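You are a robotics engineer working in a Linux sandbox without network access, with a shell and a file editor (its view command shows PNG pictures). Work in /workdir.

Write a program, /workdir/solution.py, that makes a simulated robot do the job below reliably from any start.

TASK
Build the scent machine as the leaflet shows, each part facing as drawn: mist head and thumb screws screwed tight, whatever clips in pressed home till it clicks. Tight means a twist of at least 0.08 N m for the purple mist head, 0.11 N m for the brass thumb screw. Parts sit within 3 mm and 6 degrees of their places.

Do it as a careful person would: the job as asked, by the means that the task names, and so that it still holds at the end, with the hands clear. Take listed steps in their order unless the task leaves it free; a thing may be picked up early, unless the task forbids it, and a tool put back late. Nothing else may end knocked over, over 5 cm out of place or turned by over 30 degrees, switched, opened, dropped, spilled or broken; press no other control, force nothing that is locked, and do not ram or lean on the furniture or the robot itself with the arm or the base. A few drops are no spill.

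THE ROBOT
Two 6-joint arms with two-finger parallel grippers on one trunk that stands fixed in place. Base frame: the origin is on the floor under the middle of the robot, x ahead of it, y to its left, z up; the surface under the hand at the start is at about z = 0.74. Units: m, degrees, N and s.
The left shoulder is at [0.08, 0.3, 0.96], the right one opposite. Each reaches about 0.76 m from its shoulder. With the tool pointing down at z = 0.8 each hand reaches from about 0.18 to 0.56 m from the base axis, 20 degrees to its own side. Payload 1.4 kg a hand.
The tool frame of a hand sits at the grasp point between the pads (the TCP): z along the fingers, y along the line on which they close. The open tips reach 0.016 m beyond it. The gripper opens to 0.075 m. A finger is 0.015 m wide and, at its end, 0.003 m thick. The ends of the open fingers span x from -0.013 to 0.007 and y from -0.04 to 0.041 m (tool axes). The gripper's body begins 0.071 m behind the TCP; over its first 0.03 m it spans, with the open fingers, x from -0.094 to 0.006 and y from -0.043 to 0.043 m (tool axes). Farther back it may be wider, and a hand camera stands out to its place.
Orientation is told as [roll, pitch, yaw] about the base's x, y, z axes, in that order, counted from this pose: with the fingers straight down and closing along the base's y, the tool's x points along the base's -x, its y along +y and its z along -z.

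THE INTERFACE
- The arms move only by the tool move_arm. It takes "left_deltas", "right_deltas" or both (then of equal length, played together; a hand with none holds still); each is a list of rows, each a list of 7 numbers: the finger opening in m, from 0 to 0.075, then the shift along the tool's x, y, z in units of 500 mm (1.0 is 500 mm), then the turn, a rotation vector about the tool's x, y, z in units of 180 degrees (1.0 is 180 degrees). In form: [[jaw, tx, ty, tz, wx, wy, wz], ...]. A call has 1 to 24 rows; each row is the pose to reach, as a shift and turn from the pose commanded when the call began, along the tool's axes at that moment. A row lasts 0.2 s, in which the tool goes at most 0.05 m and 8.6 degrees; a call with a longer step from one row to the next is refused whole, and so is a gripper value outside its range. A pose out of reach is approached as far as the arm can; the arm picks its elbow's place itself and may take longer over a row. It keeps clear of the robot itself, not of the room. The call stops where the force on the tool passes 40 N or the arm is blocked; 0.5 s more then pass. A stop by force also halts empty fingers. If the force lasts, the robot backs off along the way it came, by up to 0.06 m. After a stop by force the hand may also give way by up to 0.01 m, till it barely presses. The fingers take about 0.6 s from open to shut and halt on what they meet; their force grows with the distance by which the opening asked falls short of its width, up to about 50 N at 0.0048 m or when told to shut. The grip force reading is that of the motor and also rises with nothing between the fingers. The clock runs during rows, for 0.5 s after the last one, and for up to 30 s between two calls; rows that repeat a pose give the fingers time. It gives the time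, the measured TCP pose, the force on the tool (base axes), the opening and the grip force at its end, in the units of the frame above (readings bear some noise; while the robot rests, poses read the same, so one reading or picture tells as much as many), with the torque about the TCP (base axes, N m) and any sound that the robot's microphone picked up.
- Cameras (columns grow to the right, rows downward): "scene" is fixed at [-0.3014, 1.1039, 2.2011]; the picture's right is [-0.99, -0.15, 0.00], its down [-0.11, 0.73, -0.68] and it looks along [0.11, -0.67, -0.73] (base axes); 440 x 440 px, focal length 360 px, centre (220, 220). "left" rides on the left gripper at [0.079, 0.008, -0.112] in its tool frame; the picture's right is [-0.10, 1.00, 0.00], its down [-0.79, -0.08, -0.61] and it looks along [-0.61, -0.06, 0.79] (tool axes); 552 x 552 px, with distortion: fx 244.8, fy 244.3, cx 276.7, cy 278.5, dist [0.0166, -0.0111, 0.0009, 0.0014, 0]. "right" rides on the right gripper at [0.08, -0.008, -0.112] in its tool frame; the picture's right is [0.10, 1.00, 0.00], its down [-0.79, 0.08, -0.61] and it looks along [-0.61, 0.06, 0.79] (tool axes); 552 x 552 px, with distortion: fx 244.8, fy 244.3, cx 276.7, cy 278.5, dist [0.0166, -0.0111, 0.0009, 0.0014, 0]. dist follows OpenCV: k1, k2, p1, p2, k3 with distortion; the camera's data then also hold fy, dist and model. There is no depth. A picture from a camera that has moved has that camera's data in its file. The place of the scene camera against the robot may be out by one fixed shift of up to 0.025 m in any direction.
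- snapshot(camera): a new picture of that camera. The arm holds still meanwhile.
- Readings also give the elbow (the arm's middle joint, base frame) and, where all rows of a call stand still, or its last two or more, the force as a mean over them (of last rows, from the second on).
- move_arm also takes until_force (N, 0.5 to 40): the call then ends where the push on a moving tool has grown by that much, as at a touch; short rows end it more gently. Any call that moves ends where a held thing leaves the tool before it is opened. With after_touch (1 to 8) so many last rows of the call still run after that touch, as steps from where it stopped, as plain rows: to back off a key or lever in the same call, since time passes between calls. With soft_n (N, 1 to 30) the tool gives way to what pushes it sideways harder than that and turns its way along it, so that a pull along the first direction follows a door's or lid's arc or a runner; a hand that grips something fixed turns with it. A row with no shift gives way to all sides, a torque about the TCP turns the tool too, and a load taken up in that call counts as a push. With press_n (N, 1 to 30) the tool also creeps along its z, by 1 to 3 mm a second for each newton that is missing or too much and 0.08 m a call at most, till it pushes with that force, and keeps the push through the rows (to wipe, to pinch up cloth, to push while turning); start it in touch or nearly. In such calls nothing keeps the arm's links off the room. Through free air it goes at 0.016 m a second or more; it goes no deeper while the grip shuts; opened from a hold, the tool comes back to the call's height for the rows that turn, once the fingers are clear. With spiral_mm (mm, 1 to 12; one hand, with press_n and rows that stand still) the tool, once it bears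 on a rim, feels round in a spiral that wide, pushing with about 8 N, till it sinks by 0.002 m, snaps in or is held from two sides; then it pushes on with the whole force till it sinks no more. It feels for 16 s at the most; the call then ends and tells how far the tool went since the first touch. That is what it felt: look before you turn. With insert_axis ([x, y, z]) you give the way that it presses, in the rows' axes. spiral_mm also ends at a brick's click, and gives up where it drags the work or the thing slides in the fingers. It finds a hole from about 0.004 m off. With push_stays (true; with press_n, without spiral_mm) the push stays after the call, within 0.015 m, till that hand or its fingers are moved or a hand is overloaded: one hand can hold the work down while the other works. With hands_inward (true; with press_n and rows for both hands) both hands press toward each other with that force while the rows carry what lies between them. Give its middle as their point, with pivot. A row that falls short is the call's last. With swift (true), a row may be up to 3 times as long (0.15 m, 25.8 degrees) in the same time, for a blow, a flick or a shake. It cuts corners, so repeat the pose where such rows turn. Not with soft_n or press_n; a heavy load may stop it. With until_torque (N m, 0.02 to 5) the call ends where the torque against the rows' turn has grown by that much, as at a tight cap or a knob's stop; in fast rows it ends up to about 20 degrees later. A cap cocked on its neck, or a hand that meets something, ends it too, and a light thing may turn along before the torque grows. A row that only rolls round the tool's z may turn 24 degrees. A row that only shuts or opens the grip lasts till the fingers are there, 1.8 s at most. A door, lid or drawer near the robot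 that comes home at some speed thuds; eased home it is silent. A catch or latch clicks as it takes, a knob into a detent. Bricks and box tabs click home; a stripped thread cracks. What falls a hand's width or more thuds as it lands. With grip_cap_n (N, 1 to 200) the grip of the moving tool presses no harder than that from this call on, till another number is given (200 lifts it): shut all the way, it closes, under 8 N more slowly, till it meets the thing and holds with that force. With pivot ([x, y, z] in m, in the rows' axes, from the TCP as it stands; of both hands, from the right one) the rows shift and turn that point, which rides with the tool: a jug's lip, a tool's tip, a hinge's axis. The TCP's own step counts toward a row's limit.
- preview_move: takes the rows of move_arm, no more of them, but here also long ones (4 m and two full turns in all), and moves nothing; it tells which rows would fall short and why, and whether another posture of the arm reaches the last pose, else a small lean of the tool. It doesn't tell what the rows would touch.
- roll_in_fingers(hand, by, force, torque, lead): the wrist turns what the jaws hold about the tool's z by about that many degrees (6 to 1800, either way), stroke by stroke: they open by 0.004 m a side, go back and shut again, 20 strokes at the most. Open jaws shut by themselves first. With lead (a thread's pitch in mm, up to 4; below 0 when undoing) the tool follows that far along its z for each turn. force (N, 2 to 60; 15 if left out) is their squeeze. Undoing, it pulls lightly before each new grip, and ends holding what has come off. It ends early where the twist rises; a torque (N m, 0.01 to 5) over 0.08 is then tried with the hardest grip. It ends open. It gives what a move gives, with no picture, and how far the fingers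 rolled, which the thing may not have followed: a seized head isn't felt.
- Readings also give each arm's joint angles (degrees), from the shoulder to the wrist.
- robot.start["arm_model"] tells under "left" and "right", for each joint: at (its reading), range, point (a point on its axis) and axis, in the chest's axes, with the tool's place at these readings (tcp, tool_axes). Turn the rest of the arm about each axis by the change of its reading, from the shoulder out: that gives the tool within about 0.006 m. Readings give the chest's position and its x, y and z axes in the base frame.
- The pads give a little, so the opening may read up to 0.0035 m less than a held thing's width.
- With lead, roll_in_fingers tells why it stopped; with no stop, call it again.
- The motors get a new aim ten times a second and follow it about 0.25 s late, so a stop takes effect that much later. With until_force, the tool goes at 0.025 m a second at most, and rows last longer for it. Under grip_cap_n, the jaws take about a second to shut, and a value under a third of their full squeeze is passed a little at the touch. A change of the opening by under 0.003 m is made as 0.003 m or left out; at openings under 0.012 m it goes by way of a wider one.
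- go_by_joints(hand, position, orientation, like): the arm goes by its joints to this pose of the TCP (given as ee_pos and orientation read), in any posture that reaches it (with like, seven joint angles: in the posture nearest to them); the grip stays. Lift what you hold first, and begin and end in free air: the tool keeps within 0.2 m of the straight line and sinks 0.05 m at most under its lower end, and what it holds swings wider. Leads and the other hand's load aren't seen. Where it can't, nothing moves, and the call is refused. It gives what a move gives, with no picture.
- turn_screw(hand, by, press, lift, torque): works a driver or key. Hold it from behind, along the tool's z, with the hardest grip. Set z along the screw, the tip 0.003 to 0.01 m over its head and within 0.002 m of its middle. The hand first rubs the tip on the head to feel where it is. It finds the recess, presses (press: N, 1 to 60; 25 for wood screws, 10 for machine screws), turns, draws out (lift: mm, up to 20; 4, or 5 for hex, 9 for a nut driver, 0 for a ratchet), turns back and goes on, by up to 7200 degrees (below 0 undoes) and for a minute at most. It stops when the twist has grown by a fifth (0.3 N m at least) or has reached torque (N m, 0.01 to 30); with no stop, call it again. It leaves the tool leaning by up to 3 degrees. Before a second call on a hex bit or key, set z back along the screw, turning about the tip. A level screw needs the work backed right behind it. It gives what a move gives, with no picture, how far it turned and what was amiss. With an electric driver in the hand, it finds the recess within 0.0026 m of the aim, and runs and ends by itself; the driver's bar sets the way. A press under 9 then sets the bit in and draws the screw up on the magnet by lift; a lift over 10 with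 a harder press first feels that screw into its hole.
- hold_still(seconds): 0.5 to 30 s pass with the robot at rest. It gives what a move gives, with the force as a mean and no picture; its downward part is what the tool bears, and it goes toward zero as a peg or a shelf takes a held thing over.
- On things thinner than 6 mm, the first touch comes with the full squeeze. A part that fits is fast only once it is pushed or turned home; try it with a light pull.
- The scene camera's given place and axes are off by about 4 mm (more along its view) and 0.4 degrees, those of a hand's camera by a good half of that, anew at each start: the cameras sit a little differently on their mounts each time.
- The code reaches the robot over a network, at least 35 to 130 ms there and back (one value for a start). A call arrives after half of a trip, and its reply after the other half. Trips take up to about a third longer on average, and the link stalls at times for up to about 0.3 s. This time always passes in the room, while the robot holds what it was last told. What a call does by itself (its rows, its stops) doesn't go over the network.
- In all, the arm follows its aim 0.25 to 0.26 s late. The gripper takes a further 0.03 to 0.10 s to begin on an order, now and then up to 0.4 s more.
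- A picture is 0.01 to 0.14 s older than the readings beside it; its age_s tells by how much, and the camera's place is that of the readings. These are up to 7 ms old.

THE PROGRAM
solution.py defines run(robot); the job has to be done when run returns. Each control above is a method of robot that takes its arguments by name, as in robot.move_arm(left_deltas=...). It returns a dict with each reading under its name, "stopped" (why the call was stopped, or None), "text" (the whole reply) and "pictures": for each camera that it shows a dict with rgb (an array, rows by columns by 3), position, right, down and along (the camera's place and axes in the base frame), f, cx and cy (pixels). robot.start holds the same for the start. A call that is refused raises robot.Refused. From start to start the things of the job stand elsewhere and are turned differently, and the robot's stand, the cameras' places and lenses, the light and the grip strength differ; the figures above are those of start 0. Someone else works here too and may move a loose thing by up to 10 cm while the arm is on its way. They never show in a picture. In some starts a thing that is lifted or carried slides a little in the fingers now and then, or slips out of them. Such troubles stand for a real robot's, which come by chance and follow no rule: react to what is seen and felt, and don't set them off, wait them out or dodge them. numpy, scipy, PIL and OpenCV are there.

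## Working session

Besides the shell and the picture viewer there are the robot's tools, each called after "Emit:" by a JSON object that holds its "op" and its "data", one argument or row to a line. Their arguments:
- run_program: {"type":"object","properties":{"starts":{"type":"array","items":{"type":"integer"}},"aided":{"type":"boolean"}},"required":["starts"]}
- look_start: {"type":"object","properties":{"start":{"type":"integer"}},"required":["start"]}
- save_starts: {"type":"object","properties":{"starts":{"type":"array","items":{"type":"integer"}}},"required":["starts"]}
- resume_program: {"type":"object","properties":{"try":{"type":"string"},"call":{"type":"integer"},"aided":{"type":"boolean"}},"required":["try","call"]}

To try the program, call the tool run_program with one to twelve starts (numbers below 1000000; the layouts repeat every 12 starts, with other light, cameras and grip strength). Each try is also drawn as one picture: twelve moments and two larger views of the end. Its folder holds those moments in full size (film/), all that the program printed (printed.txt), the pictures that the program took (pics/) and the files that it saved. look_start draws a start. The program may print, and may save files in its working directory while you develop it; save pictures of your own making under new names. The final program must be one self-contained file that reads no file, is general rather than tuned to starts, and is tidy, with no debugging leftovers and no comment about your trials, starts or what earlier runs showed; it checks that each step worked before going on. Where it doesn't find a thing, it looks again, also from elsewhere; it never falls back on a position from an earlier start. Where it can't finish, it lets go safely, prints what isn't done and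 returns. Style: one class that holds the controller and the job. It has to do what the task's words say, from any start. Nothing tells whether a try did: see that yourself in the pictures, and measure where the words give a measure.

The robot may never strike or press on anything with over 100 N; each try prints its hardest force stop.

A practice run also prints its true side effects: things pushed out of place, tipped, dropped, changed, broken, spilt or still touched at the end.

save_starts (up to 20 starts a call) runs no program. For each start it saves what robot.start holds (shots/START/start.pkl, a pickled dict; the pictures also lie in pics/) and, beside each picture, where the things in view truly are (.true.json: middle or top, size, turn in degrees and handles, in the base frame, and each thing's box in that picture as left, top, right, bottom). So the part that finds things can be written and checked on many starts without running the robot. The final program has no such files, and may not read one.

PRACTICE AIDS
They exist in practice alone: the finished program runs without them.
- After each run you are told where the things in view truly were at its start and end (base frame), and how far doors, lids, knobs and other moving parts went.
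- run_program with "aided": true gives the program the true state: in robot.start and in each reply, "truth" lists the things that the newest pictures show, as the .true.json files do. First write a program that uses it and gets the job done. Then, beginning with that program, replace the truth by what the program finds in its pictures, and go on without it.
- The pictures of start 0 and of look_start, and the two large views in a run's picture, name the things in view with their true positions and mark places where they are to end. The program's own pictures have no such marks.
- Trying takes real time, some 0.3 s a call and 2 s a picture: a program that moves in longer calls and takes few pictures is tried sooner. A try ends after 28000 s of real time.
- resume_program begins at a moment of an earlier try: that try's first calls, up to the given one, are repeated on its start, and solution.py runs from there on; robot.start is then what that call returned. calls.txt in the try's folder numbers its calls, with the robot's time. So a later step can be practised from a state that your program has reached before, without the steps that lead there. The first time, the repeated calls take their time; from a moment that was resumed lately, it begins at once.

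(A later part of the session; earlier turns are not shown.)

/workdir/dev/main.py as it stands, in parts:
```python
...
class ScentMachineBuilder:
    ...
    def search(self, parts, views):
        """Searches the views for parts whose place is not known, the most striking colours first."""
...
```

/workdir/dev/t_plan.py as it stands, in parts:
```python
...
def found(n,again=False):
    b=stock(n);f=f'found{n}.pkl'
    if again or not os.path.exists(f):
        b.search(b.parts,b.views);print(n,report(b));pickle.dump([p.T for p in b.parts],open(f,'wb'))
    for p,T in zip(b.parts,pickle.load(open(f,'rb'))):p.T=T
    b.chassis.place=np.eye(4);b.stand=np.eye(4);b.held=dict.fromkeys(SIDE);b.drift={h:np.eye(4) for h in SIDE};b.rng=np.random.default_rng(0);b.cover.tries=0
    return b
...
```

View /workdir/pics/m.png

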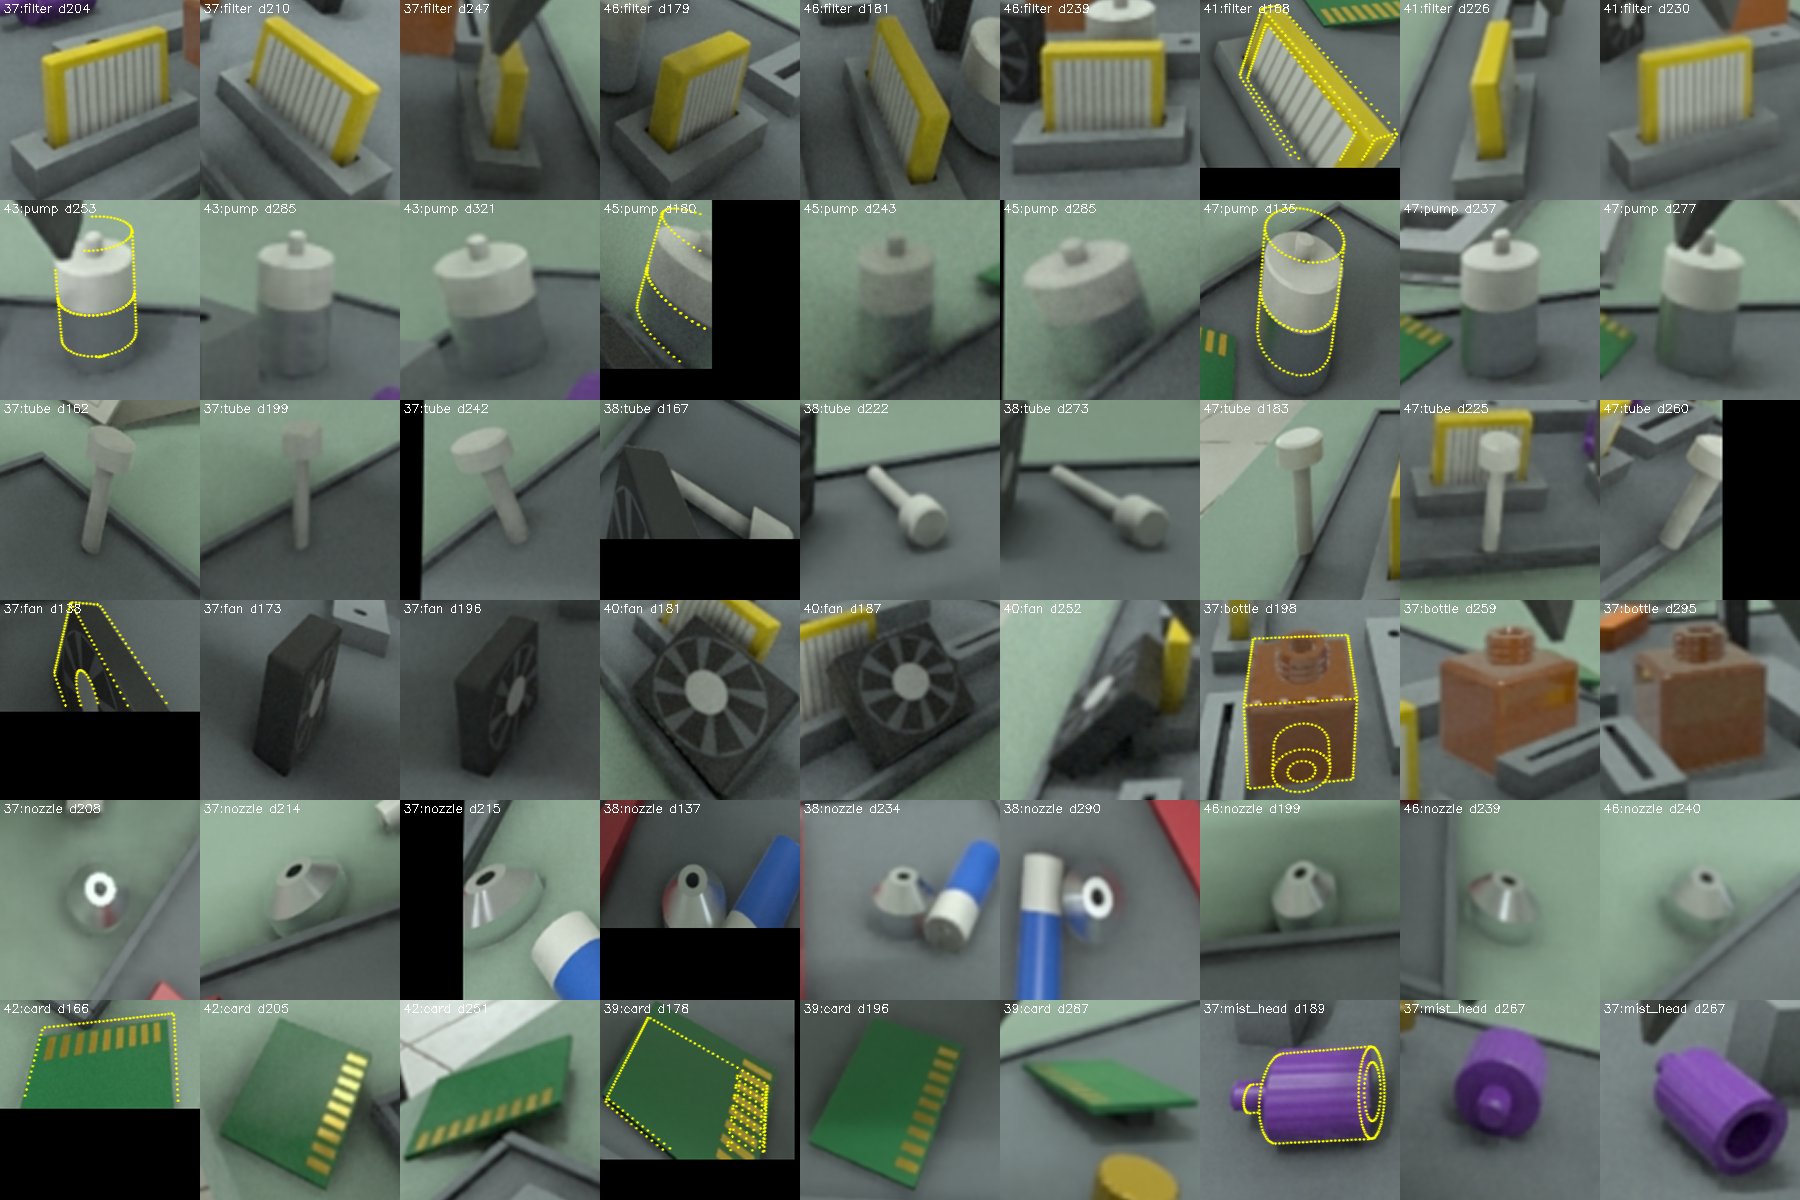

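```bash
cd /workdir/dev; cat > t4.py <<'E'
from t_plan import *
for a in sys.argv[1:]:
    n,kind=a.split(':');kind=kind.replace('_',' ');b=found(n);part=[p for p in b.parts if p.kind==kind][0]
    order=list(SHAPES)
    for p in b.parts:
        if order.index(p.kind)>=order.index(kind):p.T=None
    print(a,[p.round() for k,p,y,t in b.truth if k==kind]);L=[]
    b.note=lambda *w:L.append('%.2f'%w[1] if w[0]=='vote' else '%s %s;'%(w[2].round(),w[4] and '%.2f %.2f'%w[4][1:]))
    b.search([part],b.views);print('  ',' '.join(L))
E
python3 t4.py 37:filter 46:filter 37:tube 38:tube 47:tube 40:fan 37:nozzle 38:nozzle 46:nozzle 42:nozzle
```

```text
37:filter [array([ 450., -378.,   28.])]
   0.51 [ 452. -376.   43.] 0.36 0.21; 0.42 [ 452. -396.   43.] 0.29 0.13; 0.35 [ 416. -500.   31.] 0.25 0.08; 0.25 [ 452. -356.   43.] 0.31 0.21; 0.23 [ 664. -452.   31.] 0.34 0.10; 0.19 [ 472. -376.   31.] 0.19 0.14;
46:filter [array([ 411., -374.,   28.])]
   0.41 [ 408. -376.   51.] 0.79 0.38;
37:tube [array([ 668., -293.,   29.])]
   0.37 [ 532. -148.   23.] 0.19 0.11; 0.36 [608.  16.  23.] 0.22 0.17; 0.33 [644.  12.   7.] 0.25 0.14; 0.33 [ 520. -132.   23.] 0.24 0.09; 0.32 [644. -20.  23.] 0.21 0.14; 0.31 [652. -52.  23.] 0.18 0.15;
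38:tube [array([ 630., -180.,   11.])]
   0.39 [664.  32.  23.] 0.28 0.16; 0.36 [500. -36.  23.] 0.12 0.13; 0.35 [664.  52.  23.] 0.27 0.12; 0.34 [672.  -8.  23.] 0.40 0.20; 0.32 [668.  12.  23.] 0.36 0.17; 0.32 [496. -16.  23.] 0.11 0.15;
47:tube [array([ 410., -222.,   33.])]
   0.40 [580. -36.  23.] 0.24 0.22; 0.39 [ 600. -120.   37.] 0.26 0.16; 0.37 [608.  20.  23.] 0.18 0.15; 0.32 [616.  40.  23.] 0.22 0.17; 0.32 [600. -36.  10.] 0.22 0.18; 0.31 [612. -12.  10.] 0.21 0.15;
40:fan [array([ 416., -397.,   23.])]
   0.50 [464. 260.  13.] 0.14 0.23; 0.46 [564. 356.  13.] 0.25 0.20; 0.45 [ 496. -124.   21.] 0.32 0.29; 0.45 [560. -96.  21.] 0.20 0.23; 0.43 [456. 360.  13.] 0.24 0.23; 0.41 [584. 356.  13.] 0.23 0.22;
37:nozzle [array([503.,  86.,   9.])]
   0.78 [504.  84.  18.] 0.58 0.25; 0.76 [ 448. -440.   18.] 0.27 0.25; 0.70 [620. -64.  21.] 0.17 0.39; 0.69 [652. -36.  21.] 0.18 0.36; 0.65 [ 564. -156.   23.] 0.32 0.27; 0.64 [ 656. -380.   43.] 0.25 0.06;
38:nozzle [array([483., 294.,  15.])]
   0.83 [484. 296.  24.] 0.31 0.45; 0.71 [692. -28.  23.] 0.40 0.24; 0.69 [672. -36.  23.] 0.43 0.24; 0.68 [ 464. -388.   14.] 0.21 0.20; 0.65 [ 460. -340.   14.] 0.25 0.23; 0.65 [652. -28.  23.] 0.45 0.24;
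46:nozzle [array([421.,  91.,   9.])]
   0.79 [420.  92.  18.] 0.64 0.21; 0.76 [484.   4.  23.] 0.25 0.34; 0.69 [524.   0.  23.] 0.34 0.29; 0.69 [ 412. -440.   14.] 0.30 0.27; 0.64 [540. 280. 101.] 0.35 0.39; 0.60 [544. 260. 101.] 0.40 0.45;
42:nozzle [array([597., 222.,   9.])]
   0.84 [592. 224.  18.] 0.36 0.60; 0.74 [608.   8.  23.] 0.27 0.38; 0.71 [ 448. -296.   14.] 0.30 0.28; 0.70 [ 444. -344.   14.] 0.36 0.34; 0.65 [ 516. -308.   27.] 0.14 0.24; 0.65 [572.  12.  23.] 0.30 0.25;
```

```bash
cd /workdir; ls; wc -l src/*.py
```

```text
dev
pics
runs
shots
solution.py
src
start0
   284 src/a_geom.py
    97 src/b_shapes.py
   118 src/c_vision.py
   242 src/d_search.py
   111 src/e_plan.py
   111 src/f_grasp.py
    70 src/m_class.py
   261 src/n_see.py
   154 src/o_move.py
   144 src/p_survey.py
   339 src/q_handle.py
   310 src/r_job.py
  2241 total
```

```bash
cd /workdir; cat src/a_geom.py src/b_shapes.py
```

```text
"""Builds the scent machine with two arms, guided by the hand cameras.

Lengths are in mm and angles in degrees, in the robot's base axes with the table top at z = 0.
Poses are 4x4 matrices; most helpers also take stacks of them.
"""
from functools import lru_cache, partial
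from itertools import islice, product
from types import SimpleNamespace

import cv2
import numpy as np
from numpy.linalg import inv, norm
from scipy.ndimage import distance_transform_edt
from scipy.optimize import least_squares
from scipy.spatial.transform import Rotation

# ---------------------------------------------------------------- rigid motions


def at(x=0.0, y=0.0, z=0.0):
    """A pure shift."""
    p = np.stack(np.broadcast_arrays(x, y, z), -1)
    T = np.zeros(p.shape[:-1] + (4, 4)) + np.eye(4)
    T[..., :3, 3] = p
    return T


def about(axis, degrees):
    """A pure turn about the x, y or z axis."""
    a, k = np.radians(degrees), "xyz".index(axis)
    i, j = (k + 1) % 3, (k + 2) % 3
    T = np.zeros(np.shape(a) + (4, 4)) + np.eye(4)
    T[..., i, i] = T[..., j, j] = np.cos(a)
    T[..., j, i], T[..., i, j] = np.sin(a), -np.sin(a)
    return T


def apply(T, points):
    return points @ np.swapaxes(T[..., :3, :3], -1, -2) + T[..., None, :3, 3]


def nudged(T, step):
    """T shifted by step[:3] and turned about its own origin by the rotation vector step[3:]."""
    step = np.asarray(step, float)
    turn = Rotation.from_rotvec(step[..., 3:].reshape(-1, 3), degrees=True).as_matrix()
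    out = at(*np.moveaxis(T[..., :3, 3] + step[..., :3], -1, 0))
    out[..., :3, :3] = turn.reshape(step.shape[:-1] + (3, 3)) @ T[..., :3, :3]
    return out


def step_between(A, B):
    """The step with which nudged() takes A to B."""
    turn = B[..., :3, :3] @ np.swapaxes(A[..., :3, :3], -1, -2)
    w = Rotation.from_matrix(turn.reshape(-1, 3, 3)).as_rotvec(degrees=True)
    return np.concatenate([B[..., :3, 3] - A[..., :3, 3], w.reshape(turn.shape[:-1])], -1)


def apart(A, B):
    """Distance and angle between two poses."""
    step = step_between(A, B)
    return norm(step[..., :3], axis=-1), norm(step[..., 3:], axis=-1)


def unit(v):
    return v / (norm(v, axis=-1, keepdims=True) + 1e-12)


def slope(v):
    """The angle of a unit vector from straight up."""
    return np.degrees(np.arccos(np.clip(v[..., 2], -1, 1)))


def levelled(T, z):
    """T set upright at the height z."""
    return at(T[0, 3], T[1, 3], z) @ about("z", np.degrees(np.arctan2(T[1, 0], T[0, 0])))


def spread(shift, turn):
    """A pose covariance from standard deviations (numbers, or one for each axis)."""
    return np.diag(np.r_[np.ones(3) * shift, np.ones(3) * turn] ** 2)


def carried(cov, T, point):
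    """The covariance of the pose T, given in its own axes, as it bears on something fixed to T at that point."""
    lever = np.eye(6)
    lever[:3, 3:] = np.radians(np.cross(point - T[:3, 3], np.eye(3)))
    lever = lever @ np.kron(np.eye(2), T[:3, :3])
    return lever @ cov @ lever.T


# ---------------------------------------------------------------- the arms

SIDE = {"left": 1.0, "right": -1.0}
OTHER = {"left": "right", "right": "left"}
TABLE_HEIGHT = 740.0
DOWN = about("y", 180)
JOINT_MIN = np.array([-148.0, -88, 26, -87, 3, -117])
JOINT_MAX = np.array([173.0, 118, 175, 87, 177, 117])
SHOULDER_X, SHOULDER_Y, SHOULDER_Z, SHOULDER_OUT = 60.0, 300.0, 220.0, 20.0
UPPER_ARM, FOREARM, FOREARM_RISE, WRIST = 264.0, 245.0, 60.0, 74.0
WRIST_TO_TCP = np.array([44.0, 0.0, 166.3])


def forward(hand, q):
    """The tool pose for six joint angles."""
    s = SIDE[hand]
    q1, q2, q3, q4, q5, q6 = np.moveaxis(np.asarray(q, float), -1, 0)
    return (at(SHOULDER_X, s * SHOULDER_Y, SHOULDER_Z) @ about("z", -s * q1) @ at(SHOULDER_OUT)
            @ about("y", q2) @ at(z=UPPER_ARM) @ about("y", q3 - 90) @ at(FOREARM, 0, FOREARM_RISE)
            @ about("y", q4 - 90) @ at(z=-WRIST) @ about("x", s * (q5 - 90)) @ about("z", s * q6)
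            @ DOWN @ at(*WRIST_TO_TCP))


def inverse(hand, T, least_bend=0.0):
    """Joint angles for a tool pose, and the room left to the limits (below 0: out of reach)."""
    s, R = SIDE[hand], T[..., :3, :3]
    wrist = T[..., :3, 3] - R @ WRIST_TO_TCP - [SHOULDER_X, s * SHOULDER_Y, SHOULDER_Z]
    heading = np.arctan2(wrist[..., 1], wrist[..., 0])
    c, n = np.cos(heading), np.sin(heading)

    def in_arm_plane(v):
        return v[..., 0] * c + v[..., 1] * n, v[..., 1] * c - v[..., 0] * n, v[..., 2]

    out, left, up = in_arm_plane(R[..., 2])
    roll, pitch = np.arcsin(np.clip(left, -1, 1)), np.arctan2(-out, -up)
    cp, sp = np.cos(pitch), np.sin(pitch)
    out, left, up = in_arm_plane(-R[..., 0])
    spin = np.arctan2(left * np.cos(roll) + (out * sp + up * cp) * np.sin(roll), out * cp - up * sp)
    reach = np.hypot(wrist[..., 0], wrist[..., 1]) - SHOULDER_OUT + WRIST * sp
    height = wrist[..., 2] + WRIST * cp
    lower, span = np.hypot(FOREARM, FOREARM_RISE), np.hypot(reach, height)
    bend = np.arccos(np.clip((span ** 2 - UPPER_ARM ** 2 - lower ** 2) / (2 * UPPER_ARM * lower),
                             -1, np.cos(np.radians(least_bend))))
    q2 = np.arctan2(reach, height) - np.arctan2(lower * np.sin(bend), UPPER_ARM + lower * np.cos(bend))
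    q3 = bend + np.arctan2(FOREARM_RISE, FOREARM)
    q = np.degrees(np.stack([-s * heading, q2, q3, pitch + np.pi - q2 - q3, np.pi / 2 + s * roll, s * spin], -1))
    return q, np.minimum(np.minimum(q - JOINT_MIN, JOINT_MAX - q).min(-1), UPPER_ARM + lower - span)


def nearest_joints(hand, T):
    """Joint angles within the limits that bring the tool to T, or near it with the elbow still bent."""
    return np.clip(inverse(hand, T, 14)[0], JOINT_MIN, JOINT_MAX)


def joint_errors(errors, q):
    """What the joint readings miss: an offset each, and the give of the arm under its own weight."""
    upper = np.sin(np.radians(q[..., 1]))
    lower = np.sin(np.radians(q[..., 1] + q[..., 2] - 10))
    tool = np.sin(np.radians(q[..., 1] + q[..., 2] + q[..., 3]))
    load = np.stack([upper + 0.6 * lower + 0.25 * tool, lower + 0.4 * tool, tool], -1)
    out = errors[:6] + 0 * q
    out[..., 1:4] += errors[6:9] * load
    return out


def true_pose(hand, errors, q):
    """Where the tool truly is. errors: 6 joint offsets, 3 gives, the arm's shift, the fingers' nudge."""
    return at(*errors[9:12]) @ forward(hand, q + joint_errors(errors, q)) @ nudged(np.eye(4), errors[12:])


def joints_for(hand, errors, T):
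    """The joint readings at which the tool is truly at T, and the room left to the limits."""
    q, room = inverse(hand, at(*-errors[9:12]) @ T @ inv(nudged(np.eye(4), errors[12:])))
    q = q - joint_errors(errors, q - errors[:6])
    return q, np.minimum(room, np.minimum(q - JOINT_MIN, JOINT_MAX - q).min(-1))


# ---------------------------------------------------------------- solids made of convex pieces


def prism(low, high, colour, sharp=True, rims=True):
    """A convex piece between two rings of corners, both counter-clockwise seen from the second."""
    return SimpleNamespace(corners=np.array([low, high], float), colour=colour, sharp=sharp, rims=rims, depth=0)


def rectangle(x0, x1, y0, y1, z):
    return [(x0, y0, z), (x1, y0, z), (x1, y1, z), (x0, y1, z)]


def box(length, width, z0, z1, colour, x=0.0, y=0.0):
    sides = x - length / 2, x + length / 2, y - width / 2, y + width / 2
    return prism(rectangle(*sides, z0), rectangle(*sides, z1), colour)


def cylinder(diameter, z0, z1, colour, x=0.0, y=0.0, top=None):
    a = np.radians(np.arange(0, 360, 18) + 9)
    rings = [np.c_[x + 0.504 * d * np.cos(a), y + 0.504 * d * np.sin(a), 0 * a + z]
             for d, z in ((diameter, z0), (top or diameter, z1))]
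    return prism(*rings, colour, sharp=False)


def disc(diameter, z, colour, x=0.0, y=0.0):
    """A round mark or hole on an upper face."""
    return cylinder(diameter, z - 0.8, z + 0.1, colour, x, y)


def patch(length, width, z, colour, x=0.0, y=0.0):
    """A square-cornered mark or pocket on an upper face."""
    return box(length, width, z - 0.8, z + 0.1, colour, x, y)


def pocket(mark, depth):
    """Makes a mark the mouth of a pocket."""
    mark.depth = depth
    return mark


def placed(T, pieces):
    return [prism(*apply(T, p.corners), p.colour, p.sharp, p.rims) for p in pieces]


def solid(pieces, spacing=1.5):
    """Bounding planes and edge samples of a union of convex pieces."""
    planes, edges, count, faces = [], [], 0, 2 + max(piece.corners.shape[1] for piece in pieces)
    for piece in pieces:
        low, high = piece.corners
        n = len(low)
        ring, on = np.arange(n), (np.arange(n) + 1) % n
        side = unit(np.cross(low[on] - low, high - low))
        up = np.tile(unit(np.cross(low[1] - low[0], low[2] - low[1])), (n, 1))
        normals = np.r_[side, up[:1], -up[:1]]
        planes.append(np.resize(np.c_[normals, (normals * np.r_[low, high[:1], low[:1]]).sum(1)], (faces, 4)))
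        kinds = [(on, on + n, side, side[on], (piece.sharp, False))]
        if piece.rims:
            kinds += [(ring, on, side, -up, (True, True)), (ring + n, on + n, side, up, (True, True))]
        edges += [np.c_[a + count, b + count, n1, n2, np.tile(flags, (n, 1))] for a, b, n1, n2, flags in kinds]
        count += 2 * n
    corners, edges = np.concatenate([p.corners.reshape(-1, 3) for p in pieces]), np.concatenate(edges)
    length = norm(corners[edges[:, 1].astype(int)] - corners[edges[:, 0].astype(int)], axis=1)
    repeats = np.ceil(length / spacing).astype(int) * (length > 1 - 0.4 * edges[:, 9])
    share = np.concatenate([(np.arange(k) + 0.5) / k for k in repeats if k])
    edges, length = np.repeat(edges, repeats, 0), np.repeat(length / np.maximum(repeats, 1), repeats)
    ends = edges[:, :2].astype(int)
    along = corners[ends[:, 1]] - corners[ends[:, 0]]
    points = corners[ends[:, 0]] + share[:, None] * along
    centres = np.array([p.corners.mean((0, 1)) for p in pieces])
    shape = SimpleNamespace(pieces=pieces, planes=np.array(planes), corners=corners, centres=centres,
                            radii=np.array([norm(p.corners - c, axis=2).max() for p, c in zip(pieces, centres)]),
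                            radius=norm(corners, axis=1).max(), templates=None)
    keep = depth_in(shape, points) < 0.3
    shape.points, shape.tangents, shape.lengths = points[keep], unit(along[keep]), length[keep]
    shape.normals, shape.sharp = edges[keep, 2:8].reshape(-1, 2, 3), edges[keep, 8] > 0
    shape.ends, shape.share = ends[keep], share[keep]  #DBG
    return shape


def depth_in(shape, points):
    """How deep each point lies in a solid; below 0 it is at least that far outside."""
    flat = points.reshape(-1, 3)
    depth = [(planes[:, 3] - flat @ planes[:, :3].T).min(1) for planes in shape.planes]
    return np.max(depth, 0).reshape(points.shape[:-1])


def cast(shape, origins, rays):
    """How far each ray runs till it enters a solid, and which piece it meets there."""
    origins = np.broadcast_to(origins, rays.shape)
    along = rays @ shape.centres.T - (rays * origins).sum(1)[:, None]
    away = (shape.centres ** 2).sum(1) - 2 * origins @ shape.centres.T + (origins ** 2).sum(1)[:, None]
    i, k = np.nonzero(away - along ** 2 < shape.radii ** 2)
    planes = shape.planes[k]
    gap = planes[..., 3] - 0.05 - np.einsum("ijk,ik->ij", planes[..., :3], origins[i])
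    rate = np.einsum("ijk,ik->ij", planes[..., :3], rays[i]) + 1e-12
    enter = np.where(rate < 0, gap / rate, 0).max(1)
    hit = enter < np.where(rate > 0, gap / rate, np.inf).min(1)
    run = np.full(along.shape, np.inf)
    run[i[hit], k[hit]] = enter[hit]
    return run.min(1), run.argmin(1)


def skin(pieces, spacing):
    """Points strewn over the faces of some pieces."""
    points = []
    for piece in pieces:
        low, high = piece.corners
        rings = list(np.linspace(low, high, int(norm(high - low, axis=1).max() / spacing) + 2))
        for cap in piece.corners if piece.rims else ():
            rings += list(np.linspace(cap, cap * 0 + cap.mean(0), int(norm(cap.std(0)) / spacing) + 2)[1:])
        for ring in rings:
            for a, b in zip(ring, np.roll(ring, -1, 0)):
                points += list(np.linspace(a, b, int(norm(b - a) / spacing) + 1, endpoint=False))
    points = np.array(points)
    return points[np.unique(np.round(points / (0.6 * spacing)), axis=0, return_index=True)[1]]


# ---------------------------------------------------------------- the kit and the gripper

DECK, TRAY_FLOOR = 16.0, 6.0
SCREW_POSTS = (-34, 48), (96, -48)


def chassis_pieces():
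    pieces = [box(230, 135, 0, 3, "grey"), box(217, 122, 3, DECK, "grey"),
              pocket(patch(37, 37, DECK, "grey", 68, 25), 13), pocket(disc(28, DECK, "grey", -12, 18), 13),
              pocket(patch(41, 13, DECK, "grey", -8, -22), 13), pocket(patch(41, 9, DECK, "grey", -8, -46), 13),
              pocket(patch(51, 3.4, DECK, None, 66, -20), 13),
              cylinder(12, DECK, 73, "grey", 45, -47), cylinder(6, 73, 88, "grey", 45, -47),
              cylinder(12, DECK, 46, "grey", 22, 18), cylinder(6, 46, 53.3, "grey", 22, 18)]
    for x, y in SCREW_POSTS:
        pieces += [cylinder(13, DECK, 76, "grey", x, y), disc(5.3, 76, None, x, y)]
    for s in (-1, 1):
        pieces += [box(2.8, 97.5, DECK, 28.5, "black", -75 + 27.4 * s),
                   pocket(cylinder(8.5, DECK, 29.5, "black", -75, 53.5 * s), 8),
                   pocket(cylinder(6, 29.5, 37.6, "black", -75, 53.5 * s), 16)]
        pieces += [box(5.7, width, DECK, 23.3, "black", -75 + 19 * s, y)
                   for y, width in ((-47.4, 2.7), (-25.5, 9.8), (0, 9.8), (25.5, 9.8), (47.4, 2.7))]
    return pieces


def tray_pieces(fittings):
    pieces = [box(260, 280, 0, 6, "grey")]
    for s in (-1, 1):
        pieces += [box(260, 3.5, 6, 10, "grey", 0, 138.25 * s), box(3.5, 273, 6, 10, "grey", 128.25 * s)]
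    if not fittings:
        return pieces + [box(66, 122, 6, 11, "grey", -83, -70)] + [
            pocket(patch(52.4, 10.3, 11, "grey", -83, y), 2) for y in (-115, -85, -55, -25)]
    for x, length, width, top, slot in ((-85, 56, 26, 18, (41.5, 13.5)), (0, 56, 22, 18, (41.5, 9.5)),
                                        (85, 64, 18, 17, (51.5, 3.9))):
        pieces += [box(length, width, 6, top, "grey", x, -100), pocket(patch(*slot, top, None, x, -100), 10)]
    return pieces + [box(80, 24, 6, 20, "grey", 50, -30), disc(6, 20, None, 24, -30), disc(6, 20, None, 76, -30),
                     box(26, 26, 6, 46, "grey", 0, 100), disc(7, 46, None, 0, 100)]


def cover_pieces():
    holes = [(6.3, x, y) for x, y in SCREW_POSTS] + [(8, 45, -47), (12.8, 68, 25)]
    return [box(224, 129, 0, 77, "white"), box(59, 14.7, 77, 96, "wood", -2, -5)] + [
        disc(d, 77, None, x, y) for d, x, y in holes]


UPRIGHT = about("x", 90)  # stands flat pieces on edge, their upper faces toward -y
SHAPES = {
    "parts tray": solid(tray_pieces(False), 3),
    "fittings tray": solid(tray_pieces(True), 3),
    "chassis": solid(chassis_pieces(), 2),
    "cover": solid(cover_pieces(), 2),
    "leaflet": solid([prism(rectangle(-210, 210, -96.5, -93, 0), rectangle(-210, 210, 38, 41.5, 265), "white")], 4),
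    "strap": solid([box(16, 120, -5, 5, "red")] + [cylinder(6.4, -5.1, 5.1, None, 0, y) for y in (-53.5, 53.5)]),
    "cell": solid(placed(about("y", 90), [cylinder(14.5, -25, 9, "blue"), cylinder(14.5, 9, 24.2, "white")])),
    "mist head": solid([cylinder(29.6, -23.7, 11.7, "purple"), cylinder(9.6, 11.7, 23.7, "purple"),
                        cylinder(19, -23.8, -23, None)]),
    "card": solid(placed(UPRIGHT, [box(50, 38, -1.2, 1.2, "green"), box(16, 12, 1.2, 6.8, "black", -10, 2),
                                   box(10, 10, 1.2, 6.8, "black", 12, 6)]
                         + [box(2.7, 7.5, -1.3, 1.3, "gold", x, -15) for x in range(-20, 21, 5)])),
    "bridge": solid([box(50, 14, -7, 7, "orange")] + [cylinder(7, -7.1, -6.3, None, x) for x in (-17, 17)]),
    "bottle": solid([box(35, 35, -22.5, 12.5, "brown"), cylinder(17.5, 12.5, 23, "brown"), disc(8.5, 23, "brown")]),
    "filter": solid([box(40, 8, -20, 20, "yellow"), box(33, 8.2, -16.5, 16.5, "white")]),
    "screw": solid([cylinder(4.8, -12, 1, "brass"), cylinder(20, 1, 12, "brass")]),
    "fan": solid(placed(UPRIGHT, [box(40, 40, -6, 6, "black"), cylinder(14, -6.1, 6.1, "grey")])),
    "wheel": solid([cylinder(22, -7, 7, "black")]),
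    "pump": solid([cylinder(27, -25, 0, "grey"), cylinder(27, 0, 17, "white"), cylinder(6, 17, 25, "white")]),
    "tube": solid([cylinder(5.6, -23.5, 15, "white"), cylinder(14, 15, 23.5, "white")]),
    "nozzle": solid([cylinder(22, -9.5, 1.5, None), cylinder(22, 1.5, 9.5, "white", top=10), disc(5, 9.5, "black")]),
}
# The ways in which each part can rest square on a flat top, the usual one first.
RESTING = {kind: about("x", [0, 90, 180]) for kind in ("mist head", "bottle", "screw", "pump", "tube", "nozzle")} | {
    "strap": about("y", [0, 90]), "cell": about("y", [0, 90, 270]), "card": about("x", [90, 270, 0]),
    "bridge": about("x", [0]), "filter": about("x", [0, 90]), "fan": about("x", [0, 90]), "wheel": about("x", [0, 90])}
COVER_TO_TRAY = at(y=-69)  # the kit comes with the cover on the back half of the parts tray
LANDMARKS = ("chassis", "parts tray", "fittings tray")
HEAVY = "chassis", "cover"

# Sections through a finger, from the tip back: z, the span in x, and the span in y beyond half the opening.
FINGER = [(16, -4.5, 6.1, 0, 2.7), (5.6, -15.7, 5.7, 0.25, 5), (-8.4, -27.9, 4.9, 0.9, 8),
          (-28.4, -46.4, 5.2, 2.4, 16), (-50.4, -77.2, 4.9, 3.5, 25.4), (-58, -98, 5, 3.5, 28), (-72, -98, 5, 0, 28)]


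def finger_pieces(jaw, sections=len(FINGER)):
    pieces = []
    for s in (-1, 1):
        rings = np.array([rectangle(x0, x1, *sorted((s * (jaw / 2 + y0), s * (jaw / 2 + y1))), z)
                          for z, x0, x1, y0, y1 in FINGER[:sections]])
        pieces += [prism(rings[0] - [0, 0, 0.9], rings[0], None)]
        pieces += [prism(back, front, None, rims=False) for front, back in zip(rings, rings[1:])]
    return pieces


HAND_BODY = [box(102, 88, -104, -70, None, -44), cylinder(70, -205, -104, None, -44),
             box(80, 30, -150, -122, None, 30), *placed(at(79, 0, -112) @ about("y", -37.7), [box(26, 44, -26, 2, None)])]
ONE_FINGER, BODY = solid(finger_pieces(0)[len(FINGER):], 20), solid(HAND_BODY, 20)
JAW_OPEN = 75.0
```

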